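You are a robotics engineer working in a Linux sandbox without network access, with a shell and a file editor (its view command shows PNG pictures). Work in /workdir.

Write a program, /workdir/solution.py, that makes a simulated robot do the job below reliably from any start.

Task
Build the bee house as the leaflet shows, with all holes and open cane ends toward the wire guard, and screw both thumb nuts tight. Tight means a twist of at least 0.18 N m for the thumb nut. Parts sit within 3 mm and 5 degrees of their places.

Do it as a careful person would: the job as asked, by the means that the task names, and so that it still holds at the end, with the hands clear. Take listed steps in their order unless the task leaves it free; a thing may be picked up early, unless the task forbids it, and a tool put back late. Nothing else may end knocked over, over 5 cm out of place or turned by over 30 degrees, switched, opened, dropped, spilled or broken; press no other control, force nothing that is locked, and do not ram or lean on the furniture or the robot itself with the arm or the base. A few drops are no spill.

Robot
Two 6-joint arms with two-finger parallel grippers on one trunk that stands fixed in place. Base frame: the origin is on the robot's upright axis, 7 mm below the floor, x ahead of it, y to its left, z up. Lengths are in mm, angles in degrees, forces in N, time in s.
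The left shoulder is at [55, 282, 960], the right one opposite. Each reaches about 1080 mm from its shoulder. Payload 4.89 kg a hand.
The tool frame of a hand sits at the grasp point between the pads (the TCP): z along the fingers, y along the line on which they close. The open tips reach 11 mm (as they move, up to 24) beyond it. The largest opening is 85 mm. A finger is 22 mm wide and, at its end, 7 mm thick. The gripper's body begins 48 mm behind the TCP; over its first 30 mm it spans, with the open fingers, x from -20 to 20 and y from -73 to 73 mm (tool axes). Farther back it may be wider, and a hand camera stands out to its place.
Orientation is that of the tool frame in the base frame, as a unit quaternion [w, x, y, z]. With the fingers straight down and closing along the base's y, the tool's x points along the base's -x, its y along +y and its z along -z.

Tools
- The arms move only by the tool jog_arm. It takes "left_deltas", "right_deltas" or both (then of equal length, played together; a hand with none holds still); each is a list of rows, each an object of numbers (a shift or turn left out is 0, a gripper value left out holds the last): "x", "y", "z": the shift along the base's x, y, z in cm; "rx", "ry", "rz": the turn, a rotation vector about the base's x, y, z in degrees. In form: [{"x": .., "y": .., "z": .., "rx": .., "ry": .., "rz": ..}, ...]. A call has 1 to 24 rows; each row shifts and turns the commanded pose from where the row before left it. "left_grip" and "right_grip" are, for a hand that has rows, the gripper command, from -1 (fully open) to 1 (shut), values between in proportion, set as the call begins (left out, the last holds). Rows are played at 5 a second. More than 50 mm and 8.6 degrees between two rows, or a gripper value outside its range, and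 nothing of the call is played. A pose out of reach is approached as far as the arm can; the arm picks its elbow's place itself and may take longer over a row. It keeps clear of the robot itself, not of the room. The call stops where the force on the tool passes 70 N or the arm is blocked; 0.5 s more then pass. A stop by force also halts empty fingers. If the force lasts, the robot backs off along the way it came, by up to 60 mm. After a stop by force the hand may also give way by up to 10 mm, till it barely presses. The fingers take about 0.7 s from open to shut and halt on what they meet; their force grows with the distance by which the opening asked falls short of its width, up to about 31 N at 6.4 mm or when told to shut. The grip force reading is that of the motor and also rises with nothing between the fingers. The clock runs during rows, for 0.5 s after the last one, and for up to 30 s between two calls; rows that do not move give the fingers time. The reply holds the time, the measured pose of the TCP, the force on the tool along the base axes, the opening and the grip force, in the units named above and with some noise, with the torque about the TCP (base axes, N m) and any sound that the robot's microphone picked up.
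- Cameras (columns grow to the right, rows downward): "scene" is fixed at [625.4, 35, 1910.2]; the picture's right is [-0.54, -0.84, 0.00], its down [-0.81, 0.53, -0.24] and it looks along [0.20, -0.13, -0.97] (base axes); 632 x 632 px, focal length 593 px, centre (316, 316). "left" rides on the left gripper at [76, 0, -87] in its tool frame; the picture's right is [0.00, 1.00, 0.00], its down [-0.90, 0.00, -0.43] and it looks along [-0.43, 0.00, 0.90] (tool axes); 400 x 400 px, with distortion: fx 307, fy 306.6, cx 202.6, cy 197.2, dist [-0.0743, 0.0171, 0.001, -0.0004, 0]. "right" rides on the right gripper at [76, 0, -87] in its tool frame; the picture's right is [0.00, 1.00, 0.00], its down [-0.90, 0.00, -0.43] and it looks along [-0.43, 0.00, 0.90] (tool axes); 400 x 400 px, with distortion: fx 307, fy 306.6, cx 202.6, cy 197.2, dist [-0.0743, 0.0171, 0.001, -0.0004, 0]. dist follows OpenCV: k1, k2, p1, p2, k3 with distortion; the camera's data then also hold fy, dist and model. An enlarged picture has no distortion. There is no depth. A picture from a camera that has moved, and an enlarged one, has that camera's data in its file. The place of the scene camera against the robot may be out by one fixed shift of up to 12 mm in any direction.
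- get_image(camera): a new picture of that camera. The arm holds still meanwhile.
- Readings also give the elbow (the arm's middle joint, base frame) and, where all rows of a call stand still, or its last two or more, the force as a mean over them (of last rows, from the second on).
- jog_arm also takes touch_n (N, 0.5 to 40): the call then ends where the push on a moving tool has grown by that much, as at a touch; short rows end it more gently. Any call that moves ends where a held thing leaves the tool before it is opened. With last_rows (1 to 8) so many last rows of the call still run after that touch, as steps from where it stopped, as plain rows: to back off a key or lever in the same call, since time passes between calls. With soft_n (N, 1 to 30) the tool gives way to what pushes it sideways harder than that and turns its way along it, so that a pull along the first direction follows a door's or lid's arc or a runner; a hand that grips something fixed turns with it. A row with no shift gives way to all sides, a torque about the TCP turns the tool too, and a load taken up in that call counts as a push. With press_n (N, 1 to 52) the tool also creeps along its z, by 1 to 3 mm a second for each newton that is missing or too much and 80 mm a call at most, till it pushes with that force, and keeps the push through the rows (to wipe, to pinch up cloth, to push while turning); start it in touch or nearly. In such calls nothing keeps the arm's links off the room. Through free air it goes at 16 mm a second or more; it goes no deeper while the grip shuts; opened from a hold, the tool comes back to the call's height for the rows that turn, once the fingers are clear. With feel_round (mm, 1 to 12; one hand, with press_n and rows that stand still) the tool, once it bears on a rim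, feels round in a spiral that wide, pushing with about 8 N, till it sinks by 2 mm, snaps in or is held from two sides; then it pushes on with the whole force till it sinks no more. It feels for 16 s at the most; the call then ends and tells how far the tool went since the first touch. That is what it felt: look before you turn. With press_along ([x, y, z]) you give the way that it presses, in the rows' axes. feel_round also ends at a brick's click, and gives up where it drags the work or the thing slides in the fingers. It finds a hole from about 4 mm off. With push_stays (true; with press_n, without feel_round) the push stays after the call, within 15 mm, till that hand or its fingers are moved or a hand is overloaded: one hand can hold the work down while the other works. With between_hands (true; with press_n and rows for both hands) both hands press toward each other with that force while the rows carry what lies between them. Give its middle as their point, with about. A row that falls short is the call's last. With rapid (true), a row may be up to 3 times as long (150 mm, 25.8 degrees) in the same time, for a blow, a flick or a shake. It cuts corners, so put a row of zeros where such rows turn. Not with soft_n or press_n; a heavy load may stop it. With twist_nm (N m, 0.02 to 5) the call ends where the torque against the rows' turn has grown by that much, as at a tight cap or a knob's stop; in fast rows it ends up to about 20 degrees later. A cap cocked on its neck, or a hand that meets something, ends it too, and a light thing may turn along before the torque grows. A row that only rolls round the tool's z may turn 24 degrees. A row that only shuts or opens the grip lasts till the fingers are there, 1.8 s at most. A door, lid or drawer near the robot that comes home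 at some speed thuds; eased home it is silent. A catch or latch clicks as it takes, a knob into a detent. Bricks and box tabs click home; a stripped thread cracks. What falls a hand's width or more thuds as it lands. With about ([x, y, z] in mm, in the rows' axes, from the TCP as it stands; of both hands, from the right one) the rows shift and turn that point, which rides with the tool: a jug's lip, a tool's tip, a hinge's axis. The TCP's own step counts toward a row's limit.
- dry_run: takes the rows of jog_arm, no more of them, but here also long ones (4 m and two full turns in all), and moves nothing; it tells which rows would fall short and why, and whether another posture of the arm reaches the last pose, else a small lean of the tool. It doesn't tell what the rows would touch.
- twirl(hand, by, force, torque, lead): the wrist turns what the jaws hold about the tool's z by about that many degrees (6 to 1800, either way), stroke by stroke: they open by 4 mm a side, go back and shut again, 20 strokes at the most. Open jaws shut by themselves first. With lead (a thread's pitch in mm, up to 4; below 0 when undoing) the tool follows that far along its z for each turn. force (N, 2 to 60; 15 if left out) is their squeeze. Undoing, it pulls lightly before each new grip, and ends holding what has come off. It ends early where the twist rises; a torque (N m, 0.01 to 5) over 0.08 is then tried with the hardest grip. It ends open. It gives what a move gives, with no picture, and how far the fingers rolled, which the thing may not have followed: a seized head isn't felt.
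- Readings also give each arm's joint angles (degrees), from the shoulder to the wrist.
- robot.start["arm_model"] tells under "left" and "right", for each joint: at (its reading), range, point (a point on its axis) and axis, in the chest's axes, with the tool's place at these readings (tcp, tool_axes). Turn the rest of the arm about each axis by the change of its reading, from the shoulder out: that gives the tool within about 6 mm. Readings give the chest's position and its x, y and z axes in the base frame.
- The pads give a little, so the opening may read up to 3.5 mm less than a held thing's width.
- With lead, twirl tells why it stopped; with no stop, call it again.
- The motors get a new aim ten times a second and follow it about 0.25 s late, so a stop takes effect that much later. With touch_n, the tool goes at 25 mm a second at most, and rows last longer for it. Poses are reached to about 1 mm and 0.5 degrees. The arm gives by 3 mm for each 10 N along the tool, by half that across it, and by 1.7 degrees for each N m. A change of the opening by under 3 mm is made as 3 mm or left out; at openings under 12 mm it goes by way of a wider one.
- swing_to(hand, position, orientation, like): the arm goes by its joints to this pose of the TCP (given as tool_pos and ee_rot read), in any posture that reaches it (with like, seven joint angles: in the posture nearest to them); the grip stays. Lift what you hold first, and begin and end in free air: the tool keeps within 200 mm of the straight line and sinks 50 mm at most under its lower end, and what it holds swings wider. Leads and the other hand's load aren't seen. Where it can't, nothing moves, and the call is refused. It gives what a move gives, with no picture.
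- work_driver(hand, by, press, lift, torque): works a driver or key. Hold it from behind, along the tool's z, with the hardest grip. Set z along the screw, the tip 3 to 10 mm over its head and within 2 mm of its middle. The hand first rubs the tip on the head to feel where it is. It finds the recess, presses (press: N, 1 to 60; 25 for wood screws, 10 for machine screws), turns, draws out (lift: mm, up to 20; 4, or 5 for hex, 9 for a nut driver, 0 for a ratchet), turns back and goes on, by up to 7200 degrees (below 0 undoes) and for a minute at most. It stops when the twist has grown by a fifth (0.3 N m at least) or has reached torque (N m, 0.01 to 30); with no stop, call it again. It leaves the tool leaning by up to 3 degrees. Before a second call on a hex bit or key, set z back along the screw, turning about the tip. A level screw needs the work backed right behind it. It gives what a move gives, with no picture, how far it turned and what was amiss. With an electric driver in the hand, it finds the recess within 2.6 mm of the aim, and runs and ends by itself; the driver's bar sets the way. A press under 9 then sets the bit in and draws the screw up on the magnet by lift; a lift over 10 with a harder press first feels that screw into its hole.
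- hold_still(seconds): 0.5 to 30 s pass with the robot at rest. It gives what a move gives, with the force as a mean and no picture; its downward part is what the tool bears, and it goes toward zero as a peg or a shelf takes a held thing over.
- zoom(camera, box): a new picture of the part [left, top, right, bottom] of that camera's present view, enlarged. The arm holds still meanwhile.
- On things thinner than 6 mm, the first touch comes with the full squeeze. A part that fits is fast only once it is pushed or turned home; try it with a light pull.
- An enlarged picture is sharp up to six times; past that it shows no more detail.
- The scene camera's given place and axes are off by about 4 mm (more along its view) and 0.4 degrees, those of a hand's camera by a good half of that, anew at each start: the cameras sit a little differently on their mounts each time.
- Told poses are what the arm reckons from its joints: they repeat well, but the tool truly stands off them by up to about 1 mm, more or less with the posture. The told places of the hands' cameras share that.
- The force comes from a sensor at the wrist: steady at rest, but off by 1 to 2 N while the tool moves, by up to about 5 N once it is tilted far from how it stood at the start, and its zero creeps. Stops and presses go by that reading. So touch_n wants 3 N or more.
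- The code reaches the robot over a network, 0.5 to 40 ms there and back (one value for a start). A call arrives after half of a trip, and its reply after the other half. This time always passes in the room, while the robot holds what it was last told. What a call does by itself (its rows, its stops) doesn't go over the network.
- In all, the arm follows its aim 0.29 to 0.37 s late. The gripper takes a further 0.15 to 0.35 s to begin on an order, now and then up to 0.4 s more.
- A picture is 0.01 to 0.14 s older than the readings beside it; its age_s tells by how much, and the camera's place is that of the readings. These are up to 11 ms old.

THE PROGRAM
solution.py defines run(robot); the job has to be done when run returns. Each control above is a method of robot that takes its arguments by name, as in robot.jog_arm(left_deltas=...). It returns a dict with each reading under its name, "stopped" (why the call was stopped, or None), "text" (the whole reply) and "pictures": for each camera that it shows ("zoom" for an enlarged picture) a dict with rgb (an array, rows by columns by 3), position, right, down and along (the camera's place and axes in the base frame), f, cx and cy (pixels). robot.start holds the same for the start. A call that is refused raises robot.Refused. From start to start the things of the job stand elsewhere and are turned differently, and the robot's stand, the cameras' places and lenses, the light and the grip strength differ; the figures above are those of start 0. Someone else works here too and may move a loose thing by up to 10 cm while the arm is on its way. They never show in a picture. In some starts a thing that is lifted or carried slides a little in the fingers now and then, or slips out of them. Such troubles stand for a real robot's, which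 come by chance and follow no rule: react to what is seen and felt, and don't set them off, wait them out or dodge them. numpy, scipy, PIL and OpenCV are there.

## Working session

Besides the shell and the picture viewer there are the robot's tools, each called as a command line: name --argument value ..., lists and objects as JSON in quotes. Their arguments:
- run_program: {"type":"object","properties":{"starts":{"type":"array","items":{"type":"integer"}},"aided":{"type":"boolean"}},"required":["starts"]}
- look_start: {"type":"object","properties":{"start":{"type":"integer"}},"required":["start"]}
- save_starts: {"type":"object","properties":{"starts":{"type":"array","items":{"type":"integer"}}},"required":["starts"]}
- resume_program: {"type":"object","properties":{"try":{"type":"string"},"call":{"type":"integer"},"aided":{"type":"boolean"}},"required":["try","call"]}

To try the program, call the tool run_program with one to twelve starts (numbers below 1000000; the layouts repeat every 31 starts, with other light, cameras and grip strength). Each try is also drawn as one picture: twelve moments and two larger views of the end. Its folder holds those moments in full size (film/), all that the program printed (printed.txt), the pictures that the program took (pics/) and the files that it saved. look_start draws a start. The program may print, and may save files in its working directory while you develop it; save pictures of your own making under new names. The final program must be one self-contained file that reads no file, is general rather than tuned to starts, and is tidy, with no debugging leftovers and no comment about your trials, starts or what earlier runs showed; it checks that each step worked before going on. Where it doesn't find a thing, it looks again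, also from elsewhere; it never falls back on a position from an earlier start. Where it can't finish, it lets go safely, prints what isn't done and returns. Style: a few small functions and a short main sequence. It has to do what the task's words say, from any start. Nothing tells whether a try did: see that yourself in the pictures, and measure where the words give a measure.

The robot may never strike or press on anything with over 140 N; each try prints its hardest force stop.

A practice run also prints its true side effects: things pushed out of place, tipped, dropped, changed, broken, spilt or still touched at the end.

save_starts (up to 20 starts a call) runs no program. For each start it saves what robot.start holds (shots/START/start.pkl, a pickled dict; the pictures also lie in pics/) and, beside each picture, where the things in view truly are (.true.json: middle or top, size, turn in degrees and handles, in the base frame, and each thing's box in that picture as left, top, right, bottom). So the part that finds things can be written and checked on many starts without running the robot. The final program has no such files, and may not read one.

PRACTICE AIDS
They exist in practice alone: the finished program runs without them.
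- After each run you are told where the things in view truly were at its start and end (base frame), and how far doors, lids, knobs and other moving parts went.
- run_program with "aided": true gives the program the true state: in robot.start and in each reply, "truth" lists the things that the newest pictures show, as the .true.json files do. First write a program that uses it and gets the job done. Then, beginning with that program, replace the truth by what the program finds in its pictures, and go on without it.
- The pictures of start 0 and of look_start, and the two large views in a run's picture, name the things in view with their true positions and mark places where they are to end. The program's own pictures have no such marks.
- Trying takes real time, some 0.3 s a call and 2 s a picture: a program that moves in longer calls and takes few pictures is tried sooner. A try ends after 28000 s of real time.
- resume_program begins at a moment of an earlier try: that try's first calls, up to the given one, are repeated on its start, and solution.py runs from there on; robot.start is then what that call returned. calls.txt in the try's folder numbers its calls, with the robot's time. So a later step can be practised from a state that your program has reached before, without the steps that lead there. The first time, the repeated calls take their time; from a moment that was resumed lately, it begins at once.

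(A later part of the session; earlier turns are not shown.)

```bash
cd /workdir && cat src/55_survey.py src/60_plan.py
```

```text
# -------------------------------------------------------------------------------------- survey

def overviews(bench, place=None):
    """More and more pictures of the table: round a place, of all of it, then from the hands."""
    for points in [None] if place is None else [np.array([place, [*place[:2], bench.table]]), None]:
        bench.park()
        yield bench.look(bench.scene, points, 190)
    for y in sorted(range(-600, 601, 240), key=lambda y: y if place is None else abs(y - place[1])):
        arm = min(bench.arms, key=lambda arm: abs(y - arm.shoulder[1]))
        bench.park(arm)
        bench.travel(arm, arm.drawn_in(shift(690, y, bench.table + 350) @ DOWN), 85)
        yield bench.look(arm.camera)


def either_way(things, search):
    """Search for the things as they stand and turned round; keep the better."""
    start, found = things[0].T, []
    for yaw in (0, 180):
        put(things, start @ turn(z=yaw))
        found.append((search(), things[0].T))
    note('either', np.array([m for m, _ in found]))
    return keep_best(things, found)


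def inspect(bench, thing, arms, spread=ON_TABLE):
    """Measure a roughly known thing from near by.  Returns the views, or none if it isn't there."""
    lot, depth = bench.lot(thing), thing.T[:3, 1]
    two_faced = thing.kind in ("tray", "block", "cane") or thing is bench.stand
    slant = 0.6 if thing.kind == "block" else 0.4
    weight = 8 * (two_faced or thing.kind == "panel")
    try:
        views = [bench.view_from_hand(lot, arms, lambda sight: -3 * sight[2] - weight * abs(abs(sight @ depth) - slant), 35)]
        if spread is ANYHOW:
            first = unit(thing.middle - views[0].T[:3, 3])
            views.append(bench.view_from_hand(lot, [views[0].camera.arm], lambda sight: -12 * abs(sight @ first - 0.75), 35))
    except Trouble:
        return []
    for view in views:
        view.ignore([other for other in bench.obstacles(*lot) if spread is ANYHOW])
    search = partial(search_freely, views, lot) if spread is ANYHOW else partial(search_near, views, lot, spread)
    merit = either_way(lot, search) if two_faced else search()
    note('inspect', thing.name, views[0].camera.name, round(merit, 2), step_between(shift(z=bench.table), thing.T))
    return views if merit > FOUND else []


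def find(bench, thing):
    """Find a thing that is not where it should be, however it lies."""
    lot, last = bench.lot(thing), thing.T
    loose = thing in bench.parts
    for view in overviews(bench, thing.middle if thing.middle[2] > bench.table else None):
        view.ignore(bench.obstacles(*lot))
        for stacked in (False, loose):
            merit = search_table(view, lot, bench.table, stacked)
            note('FIND', thing.name, view.camera.name, stacked, round(merit, 2), last[:3, 3], thing.T[:3, 3])
            if merit > FOUND:
                decoy = body(thing.shape, thing.T)
                if inspect(bench, thing, bench.arms, ANYHOW if loose else ON_TABLE):
                    return
                put(lot, NOWHERE)
                view.ignore([decoy])
    put(lot, last)
    raise Trouble(f"the {thing.name} can't be found")


def locate(bench, thing):
    """Measure a thing anew, wherever it is."""
    before = thing.T
    if not inspect(bench, thing, bench.arms):
        put(bench.lot(thing), before)
        find(bench, thing)


def fill_holders(bench):
    """Assume canes in the rack and panels in the stand, to search for each lot as a whole."""
    for cane, nest in zip(bench.of_kind("cane"), (-3, -1, 1, 3, -4, -2, 0, 2, 4)):
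        cane.holder, cane.T = bench.rack, shift(RACK_PITCH * nest, 0, 6 + cane.shape.high[2])
    for panel, side in zip(bench.of_kind("panel"), SIDES):
        panel.holder, panel.T = bench.stand, shift(0, 22 * side, 6)


def sort_canes(bench, views):
    """Find in which nest of the rack each cane lies, and which way round.  Returns those not there."""
    nests, canes = set(range(-4, 5)), bench.of_kind("cane")
    for cane in canes:
        cane.T = NOWHERE
    for cane in canes:
        poses = [bench.rack.T @ shift(RACK_PITCH * nest, 0, 6 + cane.shape.high[2]) @ turn(z=yaw) for nest in nests for yaw in (0, 180)]
        merit = best_guess(views, [cane], guesses(views, [cane], poses, grid(range(-3, 4), range(-4, 5, 2)), 1.5), ON_TABLE / 4, FINE)
        note(cane.name, round(merit, 2), step_between(np.eye(4), inv(bench.rack.T) @ cane.T))
        if merit > FOUND:
            nests.discard(round((inv(bench.rack.T) @ cane.T)[0, 3] / RACK_PITCH))
        else:
            cane.holder, cane.T = None, NOWHERE
    return [cane for cane in canes if not cane.holder]


def calibrate_on_pads(arm):
    """Find where the hand's camera sits from how it sees its own finger pads."""
    pairs, shifts = [], grid(*[range(-10, 11)] * 3)
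    for width in (20, 50, 85):
        arm.grip(width)
        pads = body(pad_shape(arm.width), arm.T)
        pairs.append((View(arm.camera.picture(corners_of([pads]), 9), arm.camera, []), pads))
    score = sum(edge_score(view, placed_edges(pads.T, Sight(view, pads).edges), shifts, 1.5) for view, pads in pairs)
    arm.camera.T = arm.camera.T @ shift(*-shifts[score.argmax()] @ pairs[0][0].T[:3, :3])
    fit(pairs, [([arm.camera], None, np.repeat([1, 0.1], 3))], (0.7, 0.5, 0.4))
    return pairs


def calibrate_hand(bench, arm):
    """Find how the hand's camera is mounted.  Returns the table's height as this hand sees it."""
    for thing in sorted(bench.of_kind("tray", "roof", "floor"), key=lambda thing: norm(thing.middle - arm.shoulder)):
        bench.view_from_hand([thing], [arm], lambda sight: 0, 60)
        pairs = calibrate_on_pads(arm)
        if views := inspect(bench, thing, [arm], AT_ANY_HEIGHT):
            views += [bench.view_from_hand([thing], [arm], lambda sight: 3 * min(0.5, side * sight[1]), 12) for side in SIDES]
            freedoms = [([arm.camera], None, np.repeat([1, 0.3], 3)), ([thing], shift(*thing.middle), AT_ANY_HEIGHT)]
            fit(pairs + [(view, thing) for view in views], freedoms, CLOSE)
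            note('mount', arm.name, step_between(np.eye(4), arm.camera.T), [round(merit_of([view], [thing]), 2) for view in views], thing.T[2, 3])
            if all(Sight(view, thing).hits().mean() > 0.65 for view in views):
                return thing.T[2, 3]
    raise Trouble(f"the {arm.name} hand's camera could not be calibrated")


def calibrate_scene(bench):
    """Find how the scene camera is mounted from the things that the hands have measured."""
    view, things, true = next(overviews(bench)), bench.of_kind("floor", "roof", "tray", "block"), bench.floor.T
    search_near([view], things, np.repeat([10, 0.5], 3))
    bench.scene.T = inv(view.told) @ true @ inv(bench.floor.T) @ view.T
    put(things, true)
    fit(product([view], things), [([bench.scene], None, np.repeat([10, 0.5], 3))], COARSE)
    search_near([view], [bench.leaflet])
    note('scene', step_between(np.eye(4), bench.scene.T), merit_of([view], things))


def spot_all(bench, things):
    """Find roughly where the things stand, from as many overviews as that takes."""
    missing = list(things)
    for view in overviews(bench):
        for thing in list(missing):
            merit = search_table(view, bench.lot(thing), bench.table)
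            note('coarse', view.camera.name, thing.name, round(merit, 2))
            if merit > FOUND:
                view.ignore(bench.lot(thing))
                missing.remove(thing)
            else:
                put(bench.lot(thing), NOWHERE)
        if not missing:
            return
    raise Trouble(f"the {missing[0].name} can't be found")


def survey(bench):
    """Draw the arms back, find everything from above and measure it from the hands."""
    for arm in bench.arms:
        over_home = shift(z=max(0, arm.T[2, 3] - arm.home[2, 3])) @ arm.home
        arm.move(line(arm.aim, over_home) + line(over_home, arm.home))
    fill_holders(bench)
    things = [*bench.of_kind("roof", "floor"), bench.rack, *bench.of_kind("tray"), bench.stand, *bench.of_kind("block", "nut")]
    spot_all(bench, [bench.leaflet, *things])
    bench.table = np.mean([calibrate_hand(bench, arm) for arm in bench.arms])
    for thing in (bench.leaflet, *things):
        put(bench.lot(thing), shift(z=bench.table - thing.T[2, 3]) @ thing.T)
    seen = {thing: inspect(bench, thing, bench.arms) for thing in sorted(things, key=lambda thing: thing.T[1, 3])}
    lost = [thing for thing in things if not seen[thing]]
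    for thing in lost:
        put(bench.lot(thing), NOWHERE)
    for thing in lost:
        find(bench, thing)
    calibrate_scene(bench)
    for cane in sort_canes(bench, seen[bench.rack] or inspect(bench, bench.rack, bench.arms)):
        find(bench, cane)
    bench.mark_area()


# ------------------------------------------------------------------------------------ planning

PICK_RISE, HOVER = 45.0, 14.0  # how far a part is lifted from its rest, and held over the house
PANEL_DROP, NUT_STROKE, RELAY_COST = 10.0, 72.0, 10.0


class Grasp:
    """A tool pose G in a part's frame, the part's width there and how awkward the hold is."""

    def __init__(self, G, width, cost=0.0):
        self.G, self.width, self.opening, self.cost = G, width, max(13, width + 4), cost


def grasp_at(tips, facing, lean, width, cost):
    """The grasp with the fingers' lowest corners beside tips, leaning about the line they close on."""
    corner = 11 * np.sin(np.radians(lean))
    G = shift(*tips) @ turn(z=facing) @ DOWN @ shift(corner, 0, -abs(corner)) @ turn(y=lean) @ shift(z=-tip_of(width))
    return Grasp(G, width, cost + (lean / 25) ** 2)


def pinches(part):
    """Where the finger tips may go: (place, bearing of the pads' faces, width, cost)."""
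    top = part.shape.high[2]
    if part.kind == "tray":
        return [((s * ROD_X, y, max(10, top - 22)), 90, 22, abs(y) / 30) for s in SIDES for y in range(-36, 37, 12)]
    if part.kind == "block":
        return [((0, y, 11), 90, 52, abs(y) / 25) for y in range(-30, 31, 10)]
    if part.kind == "cane":
        return [((0, y, -0.75 * top), 90, 2 * top, abs(y) / 25) for y in range(-27, 28, 9)]
    if part.kind == "panel":
        return [((x, 0, top - depth), 0, 9, (20 + abs(x)) / depth / 2) for x in range(-50, 51, 25) for depth in (7, 16)]
    if part.kind == "roof":
        return [((x, 0, 29.5), 0, 30, (x / 22) ** 2) for x in range(-45, 46, 15)]
    if part.kind == "nut":
        return [((0, 0, 3.5), facing, 27.7, 0) for facing in range(0, 180, 15)]
    return [((x, s * 69.2, FLOOR_TOP - 6), 0, 11.6, abs(x) / 80) for s in SIDES for x in range(-70, 71, 35)]


@lru_cache(None)
def grasps_of(part):
    grasps = [grasp_at(tips, facing + flip, lean, width, cost)
              for (tips, facing, width, cost), flip, lean in product(pinches(part), (0, 180), range(-48, 49, 12))]
    itself = body(part.shape, np.eye(4))
    return [g for g in grasps if part.kind == "floor" or gap_between(body(hand_shape(round(g.opening)), g.G), itself, 1) >= 1]


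def entry_height(part):
    """How far above its seat a part is clear of what it has to go over or between."""
    if part.kind in ("tray", "roof", "nut"):
        return ROD_TOP - part.seat[2, 3]
    return {"block": 36, "cane": 24, "panel": 112}[part.kind]


@lru_cache(None)
def seat_grasps(bench, part):
    """The grasps that leave the fingers room in the house, each with its cost there."""
    house = [body(other.shape, other.seat) for other in bench.parts[:bench.parts.index(part)]]
    rods, seat, costs = body(bench.floor.shape, np.eye(4)), shift(z=PANEL_DROP * (part.kind == "panel")) @ part.seat, {}
    for grasp in grasps_of(part):
        hand = body(hand_shape(round(grasp.opening)), seat @ grasp.G)
        to_rods = gap_between(rods, hand, 8)
        if to_rods > 3 and clearance([hand], house, 0.2) >= 0.2:
            costs[grasp] = (8 - to_rods) / 3
    return costs


def strain(arm, poses, rise):
    """The cost of taking tool poses and rising from them; infinite where the arm can't."""
    spare = np.minimum(arm.spare_reach(poses), arm.spare_reach(shift(z=rise) @ poses))
    return np.where(spare > 0, 12 / (6 + abs(spare)) + (arm.spin_of(poses) / 160) ** 2, np.inf)


def seat_strain(arm, part, grasp, floors):
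    """The cost of seating a part with a grasp, for poses of the floor."""
    return strain(arm, floors @ (part.seat @ grasp.G), entry_height(part) + HOVER)


def turning_strain(arm, nut, grasp, floors):
    """The cost of screwing a nut down with a grasp, for poses of the floor."""
    return np.max([seat_strain(arm, nut, Grasp(turn(z=s * NUT_STROKE / 2) @ grasp.G, 0), floors) for s in (-1, 0, 1)], axis=0)


def holds(bench, thing, grasps):
    """The ways to take hold of a thing where it rests, as {(arm, grasp): (cost, tool pose)}."""
    obstacles, found = bench.obstacles(thing), {}
    poses = thing.T @ np.array(thing.twins) @ np.array([grasp.G for grasp in grasps])[:, None]
    for arm in bench.arms:
        for grasp, options, costs in zip(grasps, poses, strain(arm, poses, PICK_RISE)):
            for k in np.argsort(costs)[:np.isfinite(costs).sum()]:
                if (room := bench.room(arm, options[k], grasp.opening, obstacles, far=1.2)) > 0.2:
                    found[arm, grasp] = costs[k] + grasp.cost + 3 * (1.2 - room), options[k]
                    break
    return found


def direct_way(bench, part):
    """The best way to take the part or its like straight to its seat: (like, arm, grasp, tool pose)."""
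    ways, in_house = [], seat_grasps(bench, part)
    for like in bench.parts[bench.parts.index(part):]:
        if like is part or like.name == part.name and like.holder is part.holder is bench.rack:
            ways += [(cost + in_house[grasp] + seat_strain(arm, part, grasp, bench.floor.T), like, arm, grasp, T)
                     for (arm, grasp), (cost, T) in holds(bench, like, in_house).items()]
    for cost, like, arm, grasp, T in sorted(ways, key=lambda way: way[0]):
        seated = bench.floor.T @ part.seat @ grasp.G
        ends = shift(z=PICK_RISE) @ T, shift(z=entry_height(part) + HOVER) @ seated
        if (cost < np.inf and bench.room(arm, seated, grasp.opening, bench.obstacles(like, *bench.house), far=8) >= 8
                and clearance(arm.bodies(seated)[1:], bench.house, 1) >= 1
                and bench.route(arm, *ends, grasp.width, bench.obstacles(like), (part, grasp.G))):
            note('direct', part.name, arm.name, round(cost, 1), step_between(DOWN, grasp.G))
            return like, arm, grasp, T
    return None


def free_spots(bench, thing, poses, margin):
    """Those poses at which the thing is on the table and clear of everything else."""
    obstacles = bench.obstacles(*bench.lot(thing))
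    return np.array([bench.area.distance(placed(T, thing.shape.corners) * [1, 1, 0]).max() < 0.1
                     and clearance([body(thing.shape, T)], obstacles, margin) >= margin for T in poses], bool)


def relay_way(bench, part, first):
    """Where one of the first holds can put the part down for another hold to seat it: (arm, grasp, spot)."""
    places = grid(np.arange(500, 1100, 30), np.arange(-720, 721, 30), [bench.table - part.shape.low[2]])
    spots = np.array([shift(*place) @ turn(z=47 * k + yaw) for k, place in enumerate(places) for yaw in (0, 90, 180, 270)])
    spots = spots[free_spots(bench, part, spots, 12)]
    second = {(arm, grasp): [grasp.cost + cost + seat_strain(arm, part, grasp, bench.floor.T)]
              for arm in bench.arms for grasp, cost in seat_grasps(bench, part).items()}
    legs = [[(cost, *hold) for hold, (cost, *_) in leg.items() if cost < np.inf] for leg in (first, second)]
    costs = [np.reshape([cost + strain(arm, spots @ grasp.G, PICK_RISE) for cost, arm, grasp in leg], (len(leg), len(spots))) for leg in legs]
    totals = sum(leg.min(0, initial=np.inf) for leg in costs)
    for k in np.argsort(totals)[:np.isfinite(totals).sum()]:
        chosen = [leg[leg_costs[:, k].argmin()][1:] for leg, leg_costs in zip(legs, costs)]
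        if all(clearance(arm.bodies(spots[k] @ grasp.G, grasp.opening), bench.obstacles(part), 10) >= 10 for arm, grasp in chosen):
            note('relay', part.name, [arm.name for arm, _ in chosen], round(totals[k], 1), step_between(np.eye(4), spots[k]))
            return *chosen[0], spots[k]
    return None


def building_costs(bench, floors):
    """For poses of the floor, what it costs to bring all the parts there."""
    total = 0
    for part in bench.parts:
        pickups, effort = holds(bench, part, seat_grasps(bench, part)), turning_strain if part.kind == "nut" else seat_strain
        total += np.min([cost + pickups.get((arm, grasp), [RELAY_COST + grasp.cost])[0] + effort(arm, part, grasp, floors)
                         for arm in bench.arms for grasp, cost in seat_grasps(bench, part).items()], axis=0)
    return total


def sliding_way(bench, thing, steps, costs, ways):
    """The cheapest of the steps by which one of the holds can slide the thing: (index, arm, grasp)."""
    for k in np.argsort(costs)[:np.isfinite(costs).sum()]:
        path = [moved(thing.T, part * steps[k]) for part in (1, 0.5, 0.75, 0.25)]
        if not steps[k].any():
            return k, None, None
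        if free_spots(bench, thing, path, 5).all():
            ends = {hold: path[0] @ inv(thing.T) @ T for hold, (_, T) in ways.items()}
            totals = {hold: ways[hold][0] + strain(hold[0], end, PICK_RISE) for hold, end in ends.items()}
            for arm, grasp in sorted(totals, key=totals.get):
                if totals[arm, grasp] < np.inf and bench.room(arm, ends[arm, grasp], grasp.opening, bench.obstacles(thing), far=5) >= 5:
                    return k, arm, grasp
    raise Trouble(f"there is no way to bring the {thing.name} within reach")


def floor_way(bench):
    """Where the floor is best built on: (its step, its pose with the front chosen, arm, grasp, tool pose)."""
    floor, ways = bench.floor, holds(bench, bench.floor, grasps_of(bench.floor))
    steps = np.array(list(product(range(-88, 12, 11), range(-88, 89, 22), [0], [0], [0], np.arange(-84, 85, 12).repeat(2))), float)
    poses = np.array([moved(floor.T, step) @ turn(z=180 * k) for k, step in enumerate(steps)])
    usable = free_spots(bench, floor, poses, 5) | ~steps.any(1)
    steps, poses = steps[usable], poses[usable]
    size = np.maximum(norm(steps[:, :2], axis=1) / 45, abs(steps[:, 5]) / 25)
    costs = building_costs(bench, poses) + 3 * size + 12 * (size > 0) + 40 * (size > 1)
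    k, arm, grasp = sliding_way(bench, floor, steps, costs, ways)
    note('floor', steps[k], costs[k])
    return steps[k], poses[k], arm, grasp, arm and ways[arm, grasp][1]


def hook_way(bench, roof):
    """How open fingers behind its ridge can pull the roof within reach: (its step, arm, grasp, tool pose)."""
    arm = min(bench.arms, key=lambda arm: norm(roof.middle - arm.shoulder))
    far = np.sign((roof.middle - arm.shoulder) @ roof.T[:3, 1])
    hooks = [grasp_at((0, 34 * far, 29), facing, lean, 60, 0) for facing in (90, 270) for lean in range(-42, 43, 6)]
    ways = {(arm, hook): (hook.cost + strain(arm, roof.T @ hook.G, PICK_RISE), roof.T @ hook.G) for hook in hooks
            if bench.room(arm, roof.T @ hook.G, hook.opening, bench.obstacles(), far=0.5) >= 0.5}
    pulls = np.arange(10, 200, 5.0)
    steps = np.outer(pulls, np.r_[-far * roof.T[:3, 1], 0, 0, 0])
    poses = np.array([moved(roof.T, step) for step in steps])
    costs = np.min([grasp.cost + strain(arm, poses @ grasp.G, PICK_RISE) for grasp in grasps_of(roof)], axis=0) + pulls / 50
    k, arm, hook = sliding_way(bench, roof, steps, costs, ways)
    note('hook', pulls[k], costs[k], step_between(DOWN, hook.G))
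    return steps[k], arm, hook, ways[arm, hook][1]


def turning_way(bench, nut):
    """The best hold for screwing a nut down: (arm, grasp)."""
    costs = {(arm, grasp): grasp.cost + turning_strain(arm, nut, grasp, bench.floor.T)
             for arm in bench.arms for grasp in seat_grasps(bench, nut)}
    for arm, grasp in sorted(costs, key=costs.get):
        poses = np.array([bench.floor.T @ nut.seat @ turn(z=s * NUT_STROKE) @ grasp.G for s in np.linspace(-0.5, 0.5, 7)])
        if (arm.spare_reach(poses) > 0).all() and all(bench.room(arm, T, 40, bench.obstacles(nut), far=1) >= 1 for T in poses):
            note('turning', arm.name, costs[arm, grasp], step_between(DOWN, grasp.G))
            return arm, grasp
    raise Trouble("the thumb nut is out of reach")
```

```bash
cd /workdir && cat src/70_skills.py src/80_main.py dev/state.py dev/wrap.py
```

```text
# -------------------------------------------------------------------------------------- skills

AT_REST = np.array([3, 3, 0.5, 0.1, 0.1, 2])
THREAD = 6.6  # how far over its seat a nut meets the thread
TIGHT = 0.27  # N m, with room to spare over the 0.18 asked for
NUDGES = [(0, 0, 0), (0, 0, 0), (0, 1.1, 0), (0, -1.1, 0), (0, 0, 0.7), (0, 0, -0.7), (1.2, 0, 0), (-1.2, 0, 0),
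          (0, 2.1, 0), (0, -2.1, 0)]  # x, y and turn by which a seat is felt for, one after the other


def recheck(views, part, firm, loose, poses, shifts):
    """Fit a part firmly where it should be, or loosely elsewhere if that is clearly better.  Returns the merit."""
    merit, T = refined(views, [part], part.T, firm, CLOSE)
    other = best_guess(views, [part], guesses(views, [part], poses, shifts, 2.5), loose, FINE) if merit < 0.85 else 0
    note('recheck', part.name, round(merit, 2), round(other, 2), step_between(np.eye(4), inv(T) @ part.T))
    if other < merit + 0.12:
        part.T = T
    return max(merit, other)


def confirm(views, things):
    """Correct the pose of things at rest by the views."""
    before = things[0].T
    merit, _ = refined(views, things, before, AT_REST)
    note('confirm', things[0].name, round(merit, 2), step_between(before, things[0].T))
    if merit < FOUND:
        put(things, before)
        raise Trouble(f"the {things[0].name} is not where it was")


def reach_for(bench, thing, arm, grasp, T):
    """Look at the thing once more from just above the tool pose, then bring the fingers down beside it."""
    G, obstacles = inv(thing.T) @ T, bench.obstacles(thing)
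    opening = next((w for w in grasp.opening + np.array([10, 6, 3]) if thing.kind not in ("floor", "tray")
                    and bench.room(arm, T, w, obstacles, far=1) >= 1), grasp.opening)
    bench.park(arm)
    bench.travel(arm, shift(z=PICK_RISE) @ T, opening)
    confirm([bench.look(arm.camera, corners_of([thing]))], bench.lot(thing))
    arm.settle(shift(z=24) @ thing.T @ G)
    if arm.lower(24) > 2:
        raise Trouble(f"the fingers met something at the {thing.name}")


def pinch(arm, thing, grasp):
    arm.grip(0)
    note('gripped', arm.width, arm.force, arm.torque)
    if not -4 < arm.width - grasp.width < 2:
        raise Trouble(f"the fingers missed the {thing.name}")


def pick(bench, part, arm, grasp, T):
    part.T = T @ inv(grasp.G)
    reach_for(bench, part, arm, grasp, T)
    pinch(arm, part, grasp)
    error = step_between(np.eye(4), inv(part.T @ grasp.G) @ arm.T) * [1, 0, 1, 0, 1, 0]  # the jaws have centred the part
    arm.held, arm.grasp, part.holder = part, grasp.G @ moved(np.eye(4), error), None
    arm.rise(PICK_RISE)


def set_down(bench, arm, spot):
    bench.travel(arm, arm.drawn_in(shift(z=PICK_RISE) @ spot @ arm.grasp))
    arm.settle(shift(z=30) @ spot @ arm.grasp)
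    arm.lower(33, 4)
    arm.let_go(arm.width + 14, PICK_RISE)


def slide(bench, thing, arm, step):
    """Slide a thing over the table with the fingers that are at it, and see where it ends."""
    path = line(thing.T, moved(thing.T, step), 6)
    arm.move([T @ inv(thing.T) @ arm.T for T in path])
    put(bench.lot(thing), path[-1])
    arm.let_go(0, PICK_RISE)
    locate(bench, thing)


def place_floor(bench, floor):
    """Choose the house's front, and slide the floor if some seat is out of reach otherwise."""
    step, pose, arm, grasp, T = floor_way(bench)
    floor.T = moved(pose, -step)
    if arm:
        reach_for(bench, floor, arm, grasp, T)
        pinch(arm, floor, grasp)
        slide(bench, floor, arm, step)


def bring_near(bench, part):
    """Move a part that no hand can take straight to its seat."""
    ways = holds(bench, part, grasps_of(part))
    if relay := relay_way(bench, part, ways):
        arm, grasp, spot = relay
        pick(bench, part, arm, grasp, ways[arm, grasp][1])
        set_down(bench, arm, spot)
    elif part.kind == "roof":
        step, arm, hook, T = hook_way(bench, part)
        reach_for(bench, part, arm, hook, T)
        slide(bench, part, arm, step)
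    else:
        raise Trouble(f"the {part.name} is out of reach")


def fetch(bench, part):
    """Pick up the part in a hold with which it can be seated.  Returns the arm."""
    for _ in range(3):
        if way := direct_way(bench, part):
            like, arm, grasp, T = way
            like.T, part.T = part.T, like.T
            if part.kind == "roof":  # once in the hand, it hides the house
                bench.park(arm)
                bench.travel(arm, shift(z=entry_height(part) + HOVER) @ seat_of(bench, part) @ grasp.G, 85)
                confirm([bench.look(arm.camera, corners_of(bench.house))], bench.house)
            pick(bench, part, arm, grasp, T)
            return arm
        bring_near(bench, part)
    raise Trouble(f"the {part.name} stays out of reach")


def side_view(bench, arm):
    """The other hand's view of a held panel, which the holding hand sees only edge on."""
    panel, other = arm.held, next(other for other in bench.arms if other is not arm)
    view = bench.view_from_hand([panel, *bench.house], [other], lambda sight: 9 * min(0.75, abs(sight @ panel.T[:3, 1])), 15)
    bench.park()
    view.camera = copy(view.camera)
    fit(product([view], bench.house), [([view.camera], None, np.repeat([2, 0.1], 3))], COARSE)
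    return view


def measure_in_hand(bench, arm):
    """See how the part sits in the fingers and where the house stands under it."""
    part, across = arm.held, abs(arm.grasp[:3, 1])
    views = [bench.look(arm.camera, corners_of(things)) for things in ([part], bench.house)]
    firm, loose = (np.r_[0.15 + slides * (1 - across), 0.3 + swings * across] for slides, swings in ((0.4, 0), (3, 4)))
    poses = [arm.T @ shift(z=15) @ turn(y=swing) @ shift(z=-15) @ inv(arm.grasp) for swing in range(-40, 41, 2)]
    shifts = grid(range(-8, 9), [0], range(-26, 9)) @ np.array([unit(np.cross(arm.T[:3, 1], UP)), 0 * UP, UP])
    merit = recheck([side_view(bench, arm)] if part.kind == "panel" else views[:1], part, firm, loose, poses, shifts)
    arm.grasp = inv(part.T) @ arm.T
    if merit < FOUND:
        raise Trouble(f"the {part.name} does not sit right in the fingers")
    if part.kind != "roof":
        confirm(views, bench.house)


def seat_of(bench, part):
    """Where the part belongs; a filler goes by its tray, which has some play on the rods."""
    trays = [tray for tray in bench.parts[:bench.parts.index(part)] if tray.kind == "tray"]
    return (trays[-1].T @ inv(trays[-1].seat) if part.kind in ("block", "cane") else bench.floor.T) @ part.seat


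def lower_in(bench, arm, seat):
    """Lower the held part straight onto its seat.  Returns whether it got there."""
    entry, rest = entry_height(arm.held) + 4, THREAD * (arm.held.kind == "nut")
    arm.settle(shift(z=entry) @ seat @ arm.grasp)
    return arm.lower(entry - rest + 2, 7) < 4


def tip_in(bench, arm, seat):
    """Dip one corner of the held panel into its slot and slide it to the end; let go, the rest follows."""
    def pose(side, height):
        return seat @ shift(side * (PANEL_END - 7), 0, height) @ turn(y=5 * side) @ shift(-side * PANEL_END) @ arm.grasp

    def ease(side):
        room = bench.room(arm, pose(side, 7), arm.width, bench.obstacles(*bench.house))
        return min(room, arm.spare_reach(pose(side, entry))) - side * arm.grasp[0, 3] / 50

    entry = entry_height(arm.held) + 6
    side = max(SIDES, key=ease)
    arm.move(line(arm.aim, pose(side, entry), 20))
    if arm.lower(entry - 18, 7) > 2:
        return False
    arm.settle(pose(side, 18))
    unloaded = arm.torque
    arm.lower(11, 7)
    note('dipped', side, arm.torque - unloaded)
    if norm(arm.torque - unloaded) > 0.13:
        return False
    arm.jog(line(arm.aim, shift(*10.5 * side * seat[:3, 0]) @ arm.aim, 2))
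    note('slid', arm.torque - unloaded, arm.force)
    return True


def insert(bench, arm):
    """Bring the held part over its seat and put it in by feel."""
    part = arm.held
    over = shift(z=entry_height(part) + HOVER + 15)
    bench.travel(arm, arm.drawn_in(over @ seat_of(bench, part) @ arm.grasp))
    for x, y, yaw in NUDGES:
        measure_in_hand(bench, arm)
        seat = seat_of(bench, part) @ shift(x, y) @ turn(z=yaw)
        T = shift(z=PANEL_DROP * (part.kind == "panel")) @ seat @ arm.grasp
        if arm.spare_reach(shift(z=entry_height(part)) @ T) < -5 or bench.room(arm, T, arm.width, bench.obstacles(), far=0.1) < -1.5:
            raise Trouble(f"the {part.name} has shifted too far in the fingers")
        if (tip_in if part.kind == "panel" else lower_in)(bench, arm, seat):
            return
        note('BLOCKED', part.name, x, y, yaw, step_between(seat_of(bench, part), part.T))
        arm.rise((over @ seat @ arm.grasp)[2, 3] - arm.T[2, 3])
    raise Trouble(f"the {part.name} does not go into its place")


def feel_top(bench, arm, panel):
    """Take the height of the panel under the hand by touching it with shut fingers."""
    def tips():
        return corners_of(arm.bodies()[:1])[:, 2].min()

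    arm.grip(0)
    arm.lower(tips() - panel.T[2, 3] - PANEL_TOP + 5)
    panel.T = shift(z=tips() - PANEL_TOP - panel.T[2, 3]) @ panel.T
    arm.rise(PICK_RISE)


def look_at_seat(bench, arm, part):
    """See how the part under the hand has come to rest."""
    views = [bench.look(arm.camera, corners_of(things)) for things in ([part], bench.house)]
    if part.kind != "roof":
        refined(views, bench.house + [part], bench.floor.T, AT_REST)
    if part.kind not in ("block", "cane"):
        refined(views, [part], part.T, AT_REST / 6, CLOSE)
    elif recheck(views[:1], part, AT_REST / 6, AT_REST, [part.T], np.outer(np.arange(-9, 10), part.T[:3, 1])) < FOUND:
        raise Trouble(f"the {part.name} is not seen in its place")


def is_seated(bench, part):
    error = step_between(part.seat, inv(bench.floor.T) @ part.T)
    if part.kind == "nut":
        error = np.r_[error[:2], error[2] - np.clip(error[2], 0, THREAD), 0, 0, 0]
    note('seated?', part.name, error)
    return norm(error[:3]) < 2.5 and norm(error[3:]) < 3.5


def install(bench, part):
    """Put a part in its place, unless it is there already."""
    if not is_seated(bench, part):
        arm = fetch(bench, part)
        insert(bench, arm)
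        arm.let_go(max(13, arm.width + 5), max(PICK_RISE, entry_height(part) * (part.kind == "tray")))
        part.T = shift(z=THREAD * (part.kind == "nut")) @ seat_of(bench, part)
        (feel_top if part.kind == "panel" else look_at_seat)(bench, arm, part)
        if not is_seated(bench, part):
            raise Trouble(f"the {part.name} does not sit right")
    part.holder = bench.floor


def tighten(bench, nut):
    """Screw a nut down its rod, stroke by stroke, till it stands against the full twist."""
    def twist():
        return (arm.torque + np.cross(arm.T[:3, 3] - axis[:3, 3], arm.force) / 1000)[2]

    def arc(start, end, lead=0):
        swings = np.linspace(start, end, 2 + int(abs(end - start) / 6))[1:]
        return [axis @ shift(z=lead * (swing - start) / 360) @ turn(z=swing) @ grasp.G for swing in swings]

    install(bench, nut)
    arm, grasp = turning_way(bench, nut)
    nut.T = shift(*nut.T[:3, 3]) @ turn(z=bearing(bench.floor.T[:3, 0]))
    reach_for(bench, nut, arm, grasp, nut.T @ grasp.G)
    axis, swing, bottom = nut.T, 0, seat_of(bench, nut)[2, 3]
    for _ in range(70):
        arm.move(arc(swing, NUT_STROKE / 2))
        pinch(arm, nut, grasp)
        arm.jog(arc(NUT_STROKE / 2, -NUT_STROKE / 2, lead=1), twist_nm=TIGHT + 0.05)
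        loaded, load, swing = twist(), arm.force, bearing((inv(axis) @ arm.T @ inv(grasp.G))[:3, 0])
        arm.grip(grasp.width + 10)
        note('stroke', round(swing), round(loaded - twist(), 2), load - arm.force, axis[:3, 3] - seat_of(bench, nut)[:3, 3])
        nut.T = axis = shift(*0.1 * (load - arm.force)[:2], max((swing - NUT_STROKE / 2) / 360, bottom - axis[2, 3])) @ axis
        if loaded - twist() > TIGHT:
            arm.rise(PICK_RISE)
            return
    raise Trouble("the thumb nut does not get tight")


# ------------------------------------------------------------------------------------- the job

def empty_hands(bench):
    """Put down what a hand holds, and lift the hands off whatever they are at."""
    for arm in bench.arms:
        if arm.held:
            relay = relay_way(bench, arm.held, {(arm, Grasp(arm.grasp, arm.width)): [0]})
            if not relay:
                raise Trouble(f"there is nowhere to put the {arm.held.name} down")
            set_down(bench, arm, relay[2])
        elif not arm.at_home:
            arm.let_go(0, PICK_RISE)


def recover(bench, thing):
    """Free the hands and find out anew where the house, the thing and its holder are."""
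    empty_hands(bench)
    holder, thing.holder = thing.holder, None
    for other in {bench.floor, holder or bench.floor}:
        locate(bench, other)
    if thing in bench.parts:
        find(bench, thing)


def persist(bench, step, thing):
    """Do a step, and start it over where it goes wrong."""
    for attempt in range(8):
        try:
            if attempt:
                recover(bench, thing)
            return step(bench, thing)
        except Trouble as trouble:
            print(f"At the {thing.name}: {trouble}.")
            note('TROUBLE', thing.name, trouble, thing.middle)
    raise Trouble(f"every attempt at the {thing.name} failed")


def run(robot):
    bench = Bench(robot)
    nuts = bench.of_kind("nut")
    steps = [(place_floor, bench.floor), *product([install], bench.parts), *product([tighten], nuts + nuts[:1])]
    try:
        survey(bench)
        while steps:
            persist(bench, *steps[0])
            steps.pop(0)
        bench.park()
        print("The bee house is built and both thumb nuts are tight.")
    except (Trouble, robot.Refused) as trouble:
        print(f"Stopping, as {trouble}. Not done:", ", ".join(f"{step.__name__} {thing.name}" for step, thing in steps))
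        with suppress(Trouble, robot.Refused):
            empty_hands(bench)
            bench.park()

def _dump(b):
    ix = lambda t: None if t is None else b.things.index(t)
    return dict(things=[(t.T, ix(t.holder)) for t in b.things], table=b.table, area=b.area and b.area.corners[:, :2],
                cams=[(c.T, c.cast, c.fixing, dict(c.lens, rgb=[0] * len(c.lens['rgb']))) for c in [b.scene] + [a.camera for a in b.arms]],
                arms=[(a.T, a.aim, a.width, ix(a.held), a.grasp) for a in b.arms])
def _restore(b, s):
    th = lambda i: None if i is None else b.things[i]
    for t, (T, h) in zip(b.things, s['things']): t.T, t.holder = T, th(h)
    b.table = s['table']
    if s['area'] is not None: b.area = Shape([prism(s['area'][ConvexHull(s['area']).vertices], 2, -9, 9)])
    for c, v in zip([b.scene] + [a.camera for a in b.arms], s['cams']): c.T, c.cast, c.fixing, c.lens = v
    for a, v in zip(b.arms, s['arms']): a.T, a.aim, a.width, a.held, a.grasp = *v[:3], th(v[3]), v[4]


# ---- development recorder
import pickle, traceback, builtins, time as _time
_out = []
def note(*a):
    if not _out: _out.append(open('out.txt', 'w'))
    np.set_printoptions(suppress=True, precision=2, linewidth=200)
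    builtins.print('[%d %.0fs]' % (len(_Rec.log), _Rec.now), *a, file=_out[0], flush=True)
class _Rec:
    log, now = [], 0
    def __init__(s, robot):
        s._r, s.start, s.Refused = robot, robot.start, robot.Refused
        s._f = open('rec.pkl', 'wb'); s._put('start', {}, robot.start); _Rec.log = []
    def _put(s, n, k, r):
        r = dict(r); r['pictures'] = {c: dict(p, rgb=cv2.imencode('.png', p['rgb'])[1]) for c, p in (r.get('pictures') or {}).items()}
        pickle.dump((n, k, r), s._f); s._f.flush(); _Rec.log.append(n); _Rec.now = r.get('time', _Rec.now)
    def __getattr__(s, n):
        def call(**k):
            r = getattr(s._r, n)(**k); s._put(n, k, r); return r
        return call
_look, _states = Bench.look, []
def _looked(b, *a, **k):
    v = _look(b, *a, **k)
    if not _states: _states.append(open('states.pkl', 'wb'))
    pickle.dump((len(_Rec.log), _dump(b)), _states[0]); _states[0].flush()
    return v
Bench.look = _looked
_run = run
def run(robot):
    t, c = _time.time(), _time.process_time(); _out.clear(); _states.clear()
    try: _run(_Rec(robot))
    except Exception: note(traceback.format_exc()); print(traceback.format_exc()[-250:])
    print('real %.0f s, cpu %.0f s, calls %d' % (_time.time() - t, _time.process_time() - c, len(_Rec.log)))
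```

```bash
cd /workdir && cat dev/lib.py dev/pics.py; ls runs/019_start71; tail -40 runs/019_start71/out.txt | cut -c1-220
```

```text
import sys,glob,pickle,time; sys.path.insert(0,'/workdir/dev')
exec(compile(''.join(open(f).read() for f in sorted(glob.glob('/workdir/src/*.py'))),'/workdir/tmp/all.py','exec'))
open('/workdir/tmp/all.py','w').write(''.join(open(f).read() for f in sorted(glob.glob('/workdir/src/*.py'))))
from tr import truth; from mont import load
from show import grid as tiles, last
np.set_printoptions(suppress=True,precision=2,linewidth=200)
def overlay(view,things,size=800):
    k=size/view.size[0]; im=cv2.resize(view.image,(size,size),interpolation=cv2.INTER_CUBIC).clip(0,255).astype('u1')
    for t in things:
        if t.T is None: continue
        s=Sight(view,t)
        if len(s.edges)<3: continue
        s.match(.8)
        for q,h in zip(view.pixels(placed(t.T,s.edges[:,:3]))[0],s.hits()): cv2.circle(im,tuple((((q+.5)*k-.5)*16).astype(int)),20,(0,255,255) if h else (255,0,255),-1,cv2.LINE_AA,4)
    return im
def note(*a): print(*a)
def rundir(tag):
    if tag=='-': return last()
    return sorted(glob.glob(f'/workdir/runs/{tag}'.replace(':','_start')) or glob.glob(f'/workdir/runs/{tag}_*') or glob.glob(f'/workdir/runs/*_{tag}'))[-1]
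def records(tag):
    out=[]
    with open(rundir(tag)+'/rec.pkl','rb') as f:
        while True:
            try: out.append(pickle.load(f))
            except EOFError: return out
def decoded(r): return dict(r,pictures={c:dict(p,rgb=cv2.imdecode(p['rgb'],1)) for c,p in r['pictures'].items()})
class End(BaseException): pass
class Replay:
    class Refused(Exception): pass
    def __init__(s,tag,stop=None):
        s.L=records(tag); s.start=decoded(s.L[0][2]); s.i=0; s.stop=stop or len(s.L)-1
    def __getattr__(s,n):
        def call(**k):
            if s.i>=s.stop: raise End
            s.i+=1
            if s.L[s.i][0]!=n: print('diverged at',s.i,n,s.L[s.i][0]); raise End
            return decoded(s.L[s.i][2])
        return call
def all_views(tag,only=None):
    r=Replay(tag); b=Bench(r); out=[]; TR=[]
    for i,(n,k,rep) in enumerate(r.L):
        for x in rep.get('truth') or []:
            if not any(y['name']==x['name'] and y['centre']==x['centre'] for y in TR): TR.append(x)
        if 'left_tool_pos' in rep:
            for a in b.arms: a.read(rep)
        if n=='zoom' and (only is None or i in only):
            cam={'scene':b.scene,'left':b.arms[0].camera,'right':b.arms[1].camera}[k['camera']]
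            v=View(decoded(rep)['pictures']['zoom'],cam,b.things+[x for a in b.arms for x in a.bodies()]); v.i=i
            if cam.arm: v.tool,v.w=cam.arm.T,cam.arm.width
            out.append(v)
    return b,out,TR
def vec(T): return np.r_[T[:3,3],turn_of(T)]
def layout(s):
    class R: start=load(s)
    b=Bench(R); TR=truth(s); used=[]
    for t in b.things: t.T=None
    for t in b.things:
        for x in TR:
            if t.name.split()[-1] in x['name'] and abs(x['size'][2]-(t.shape.high-t.shape.low)[2])<1.6 and x not in used:
                used.append(x); t.T=shift(*x['centre'])@turn(z=x['yaw'])@shift(*-t.shape.middle); break
    C=pickle.load(open(f'/workdir/tmp/coarse{s}.pkl','rb')); D=dict(C)
    off=np.median([t.T[:3,3]-D[t.name][:3,3] for t in b.of_kind('tray','floor') if D[t.name] is not None and t.T is not None],0); b.table=740+off[2]
    for t in b.things:
        for i,(n,T) in enumerate(C):
            if n==t.name and T is not None and t.T is None: t.T=shift(*off)@T; C[i]=(n,None); break
    b.leaflet.T=b.leaflet.T@turn(z=90)
    cs=[c for c in b.of_kind('cane') if c.T is not None]
    if len(cs)==9: b.rack.T=shift(*np.mean([c.T[:2,3] for c in cs],0),b.table)@turn(z=bearing(cs[0].T[:3,0]))
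    g,p=b.of_kind('panel')
    if p.T is not None:
        k=np.sign((b.stand.T[:3,3]-p.T[:3,3])@p.T[:3,1]) if b.stand.T is not None else -1
        g.T=p.T@shift(y=44*k); b.stand.T=p.T@shift(0,22*k,-6)
    for c in cs: c.holder=b.rack
    g.holder=p.holder=b.stand
    for a in b.arms: a.T=a.aim=a.home
    keep=b.things; b.things=[t for t in keep if t.T is not None]; b.mark_area(); b.things=keep
    for t in b.things: t.T=np.eye(4) if t.T is None else t.T
    return b
exec(open('/workdir/dev/state.py').read())
def states(tag):
    out={}
    with open(rundir(tag)+'/states.pkl','rb') as f:
        while True:
            try: i,s=pickle.load(f); out[i]=s
            except EOFError: return out
records=lru_cache(4)(records); states=lru_cache(4)(states)
@lru_cache(4)
def bench_of(tag): return Bench(Replay(tag))
def moment(tag,*calls):
    b=bench_of(tag); _restore(b,states(tag)[calls[-1]]); L=records(tag); vs=[]
    for i in calls:
        cam={'scene':b.scene,'left':b.arms[0].camera,'right':b.arms[1].camera}[L[i][1]['camera']]
        vs.append(View(decoded(L[i][2])['pictures']['zoom'],cam,b.things+[x for a in b.arms for x in a.bodies()]))
    return b,cam.arm,vs
def restate(tag):
    ns={}; src=open(rundir(tag)+'/solution.py').read().split('# ---- development recorder')[0]; exec(src,ns); ns['note']=lambda *a:None
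    r=Replay(tag); look=ns['Bench'].look; f=open(rundir(tag)+'/states.pkl','wb')
    def looked(b,*a,**k):
        v=look(b,*a,**k); pickle.dump((r.i,_dump(b)),f); f.flush(); return v
    ns['Bench'].look=looked
    try: ns['run'](r)
    except (End,Exception) as e: print('ended',r.i,repr(e))
from lib import *
ims=[];labs=[]
for a in sys.argv[3:]:
    tag,idx=a.split('=') if '=' in a else (a,None); L=records(tag)
    ks=[k for k in (eval('np.r_['+idx+']') if idx else range(1,len(L))) if k<len(L) and L[k][0]=='zoom']
    ims+=[decoded(L[k][2])['pictures']['zoom']['rgb'] for k in ks]; labs+=[f"{tag} {k} {L[k][1]['camera'][0]}" for k in ks]
tiles(ims,'/workdir/tmp/a.png',int(sys.argv[1]),int(sys.argv[2]),labs)
calls.txt
film
film.png
out.txt
pics
printed.txt
rec.pkl
solution.py
states.pkl
[724 1673s] stroke -36 0.04 [0.6 0.2 0. ] [ 1.32 -0.12  1.35]
[726 1678s] gripped 27.1 [-0.6  1.6  0.3] [0.01 0.15 0.12]
[728 1683s] stroke -36 0.03 [0.9 0.2 0.5] [ 1.38 -0.1   1.15]
[730 1687s] gripped 28.1 [-0.8  0.5  0.1] [0.08 0.15 0.12]
[732 1692s] stroke -36 0.05 [ 1.5 -2.9  0.2] [ 1.47 -0.08  0.95]
[734 1696s] gripped 27.6 [-0.2  1.7  0.7] [0.02 0.23 0.12]
[736 1701s] stroke -36 0.13 [0.5 0.  0.4] [ 1.62 -0.37  0.75]
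[738 1706s] gripped 27.6 [-0.2  0.4  1. ] [0.01 0.17 0.05]
[740 1709s] stroke 5 -0.08 [0.4 0.3 0. ] [ 1.67 -0.37  0.55]
[742 1713s] gripped 27.1 [0.8 0.2 0.7] [-0.11  0.17  0.11]
[744 1718s] stroke -35 0.23 [-0.3 -3.1 -0.2] [ 1.71 -0.34  0.47]
[746 1723s] gripped 27.1 [ 0.8 -0.5  0. ] [-0.02  0.14  0.06]
[748 1728s] stroke -35 0.21 [-1.2 -0.8 -0.1] [ 1.68 -0.65  0.27]
[750 1733s] gripped 27.1 [-0.3  0.1  1.5] [0.04 0.14 0.06]
[752 1738s] stroke -35 0.24 [-1.1 -1.2  0. ] [ 1.56 -0.73  0.07]
[754 1743s] gripped 27.1 [-0.1  0.5  0.1] [0.   0.16 0.09]
[756 1748s] stroke -35 0.21 [-0.3 -0.5  0.1] [ 1.45 -0.85  0.  ]
[758 1753s] gripped 27.6 [ 0.  -0.3  1. ] [-0.03  0.14  0.07]
[760 1758s] stroke -35 0.25 [0.  0.3 0. ] [ 1.42 -0.9   0.  ]
[762 1763s] gripped 27.6 [1.2 0.2 0.8] [-0.12  0.16  0.07]
[764 1769s] stroke -35 0.25 [-0.2 -0.3  0. ] [ 1.42 -0.87  0.  ]
[766 1773s] gripped 27.6 [1.6 0.1 0.4] [-0.16  0.08  0.04]
[768 1779s] stroke -35 -0.02 [-0.1 -0.6  0.3] [ 1.4 -0.9  0. ]
[770 1784s] gripped 27.6 [ 0.8 -0.9  1.1] [-0.12  0.11  0.04]
[772 1789s] stroke -35 0.29 [-0.1 -0.8 -0.2] [ 1.39 -0.96  0.  ]
[773 1792s] seated? thumb nut [ 1.09 -1.45  0.    0.    0.    0.  ]
[773 1792s] turning left 0.5516596266066895 [ -1.34  -2.32  29.17   6.28 -10.88  59.77]
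[778 1807s] confirm thumb nut 0.76 [ 1.24 -1.08  0.21 -0.   -0.   -0.04]
[779 1809s] settled 0 [ 0.39  0.01  0.38 -0.08  0.2  -0.88]
[780 1811s] lowered 24 left 0.5 [-0.1 -0.7  0.8] [0.12 0.06 0.03]
[782 1815s] gripped 27.6 [-1.   0.8  1. ] [-0.01  0.14 -0.02]
[784 1820s] stroke -4 -0.01 [ 0.  -0.4 -0.3] [ 0.04 -2.43  0.41]
[786 1824s] gripped 27.6 [-1.1  1.1  1.1] [0.05 0.04 0.  ]
[788 1828s] stroke -6 -0.02 [-0.6 -0.2  0.3] [ 0.04 -2.47  0.3 ]
[790 1831s] gripped 27.6 [0.4 1.1 0.4] [0.18 0.05 0.01]
[792 1836s] stroke -35 0.26 [ 1.9 -2.3 -0.4] [-0.02 -2.49  0.18]
[794 1841s] gripped 27.6 [ 0.1  2.  -0.1] [0.14 0.08 0.01]
[796 1847s] stroke -35 0.26 [-0.7  0.4  0. ] [ 0.17 -2.72  0.  ]
[798 1852s] gripped 28.1 [-1.   0.4  0.5] [-0.09  0.05 -0.02]
[800 1857s] stroke -35 0.29 [-0.7  0.1  0.1] [ 0.1  -2.68  0.  ]
```

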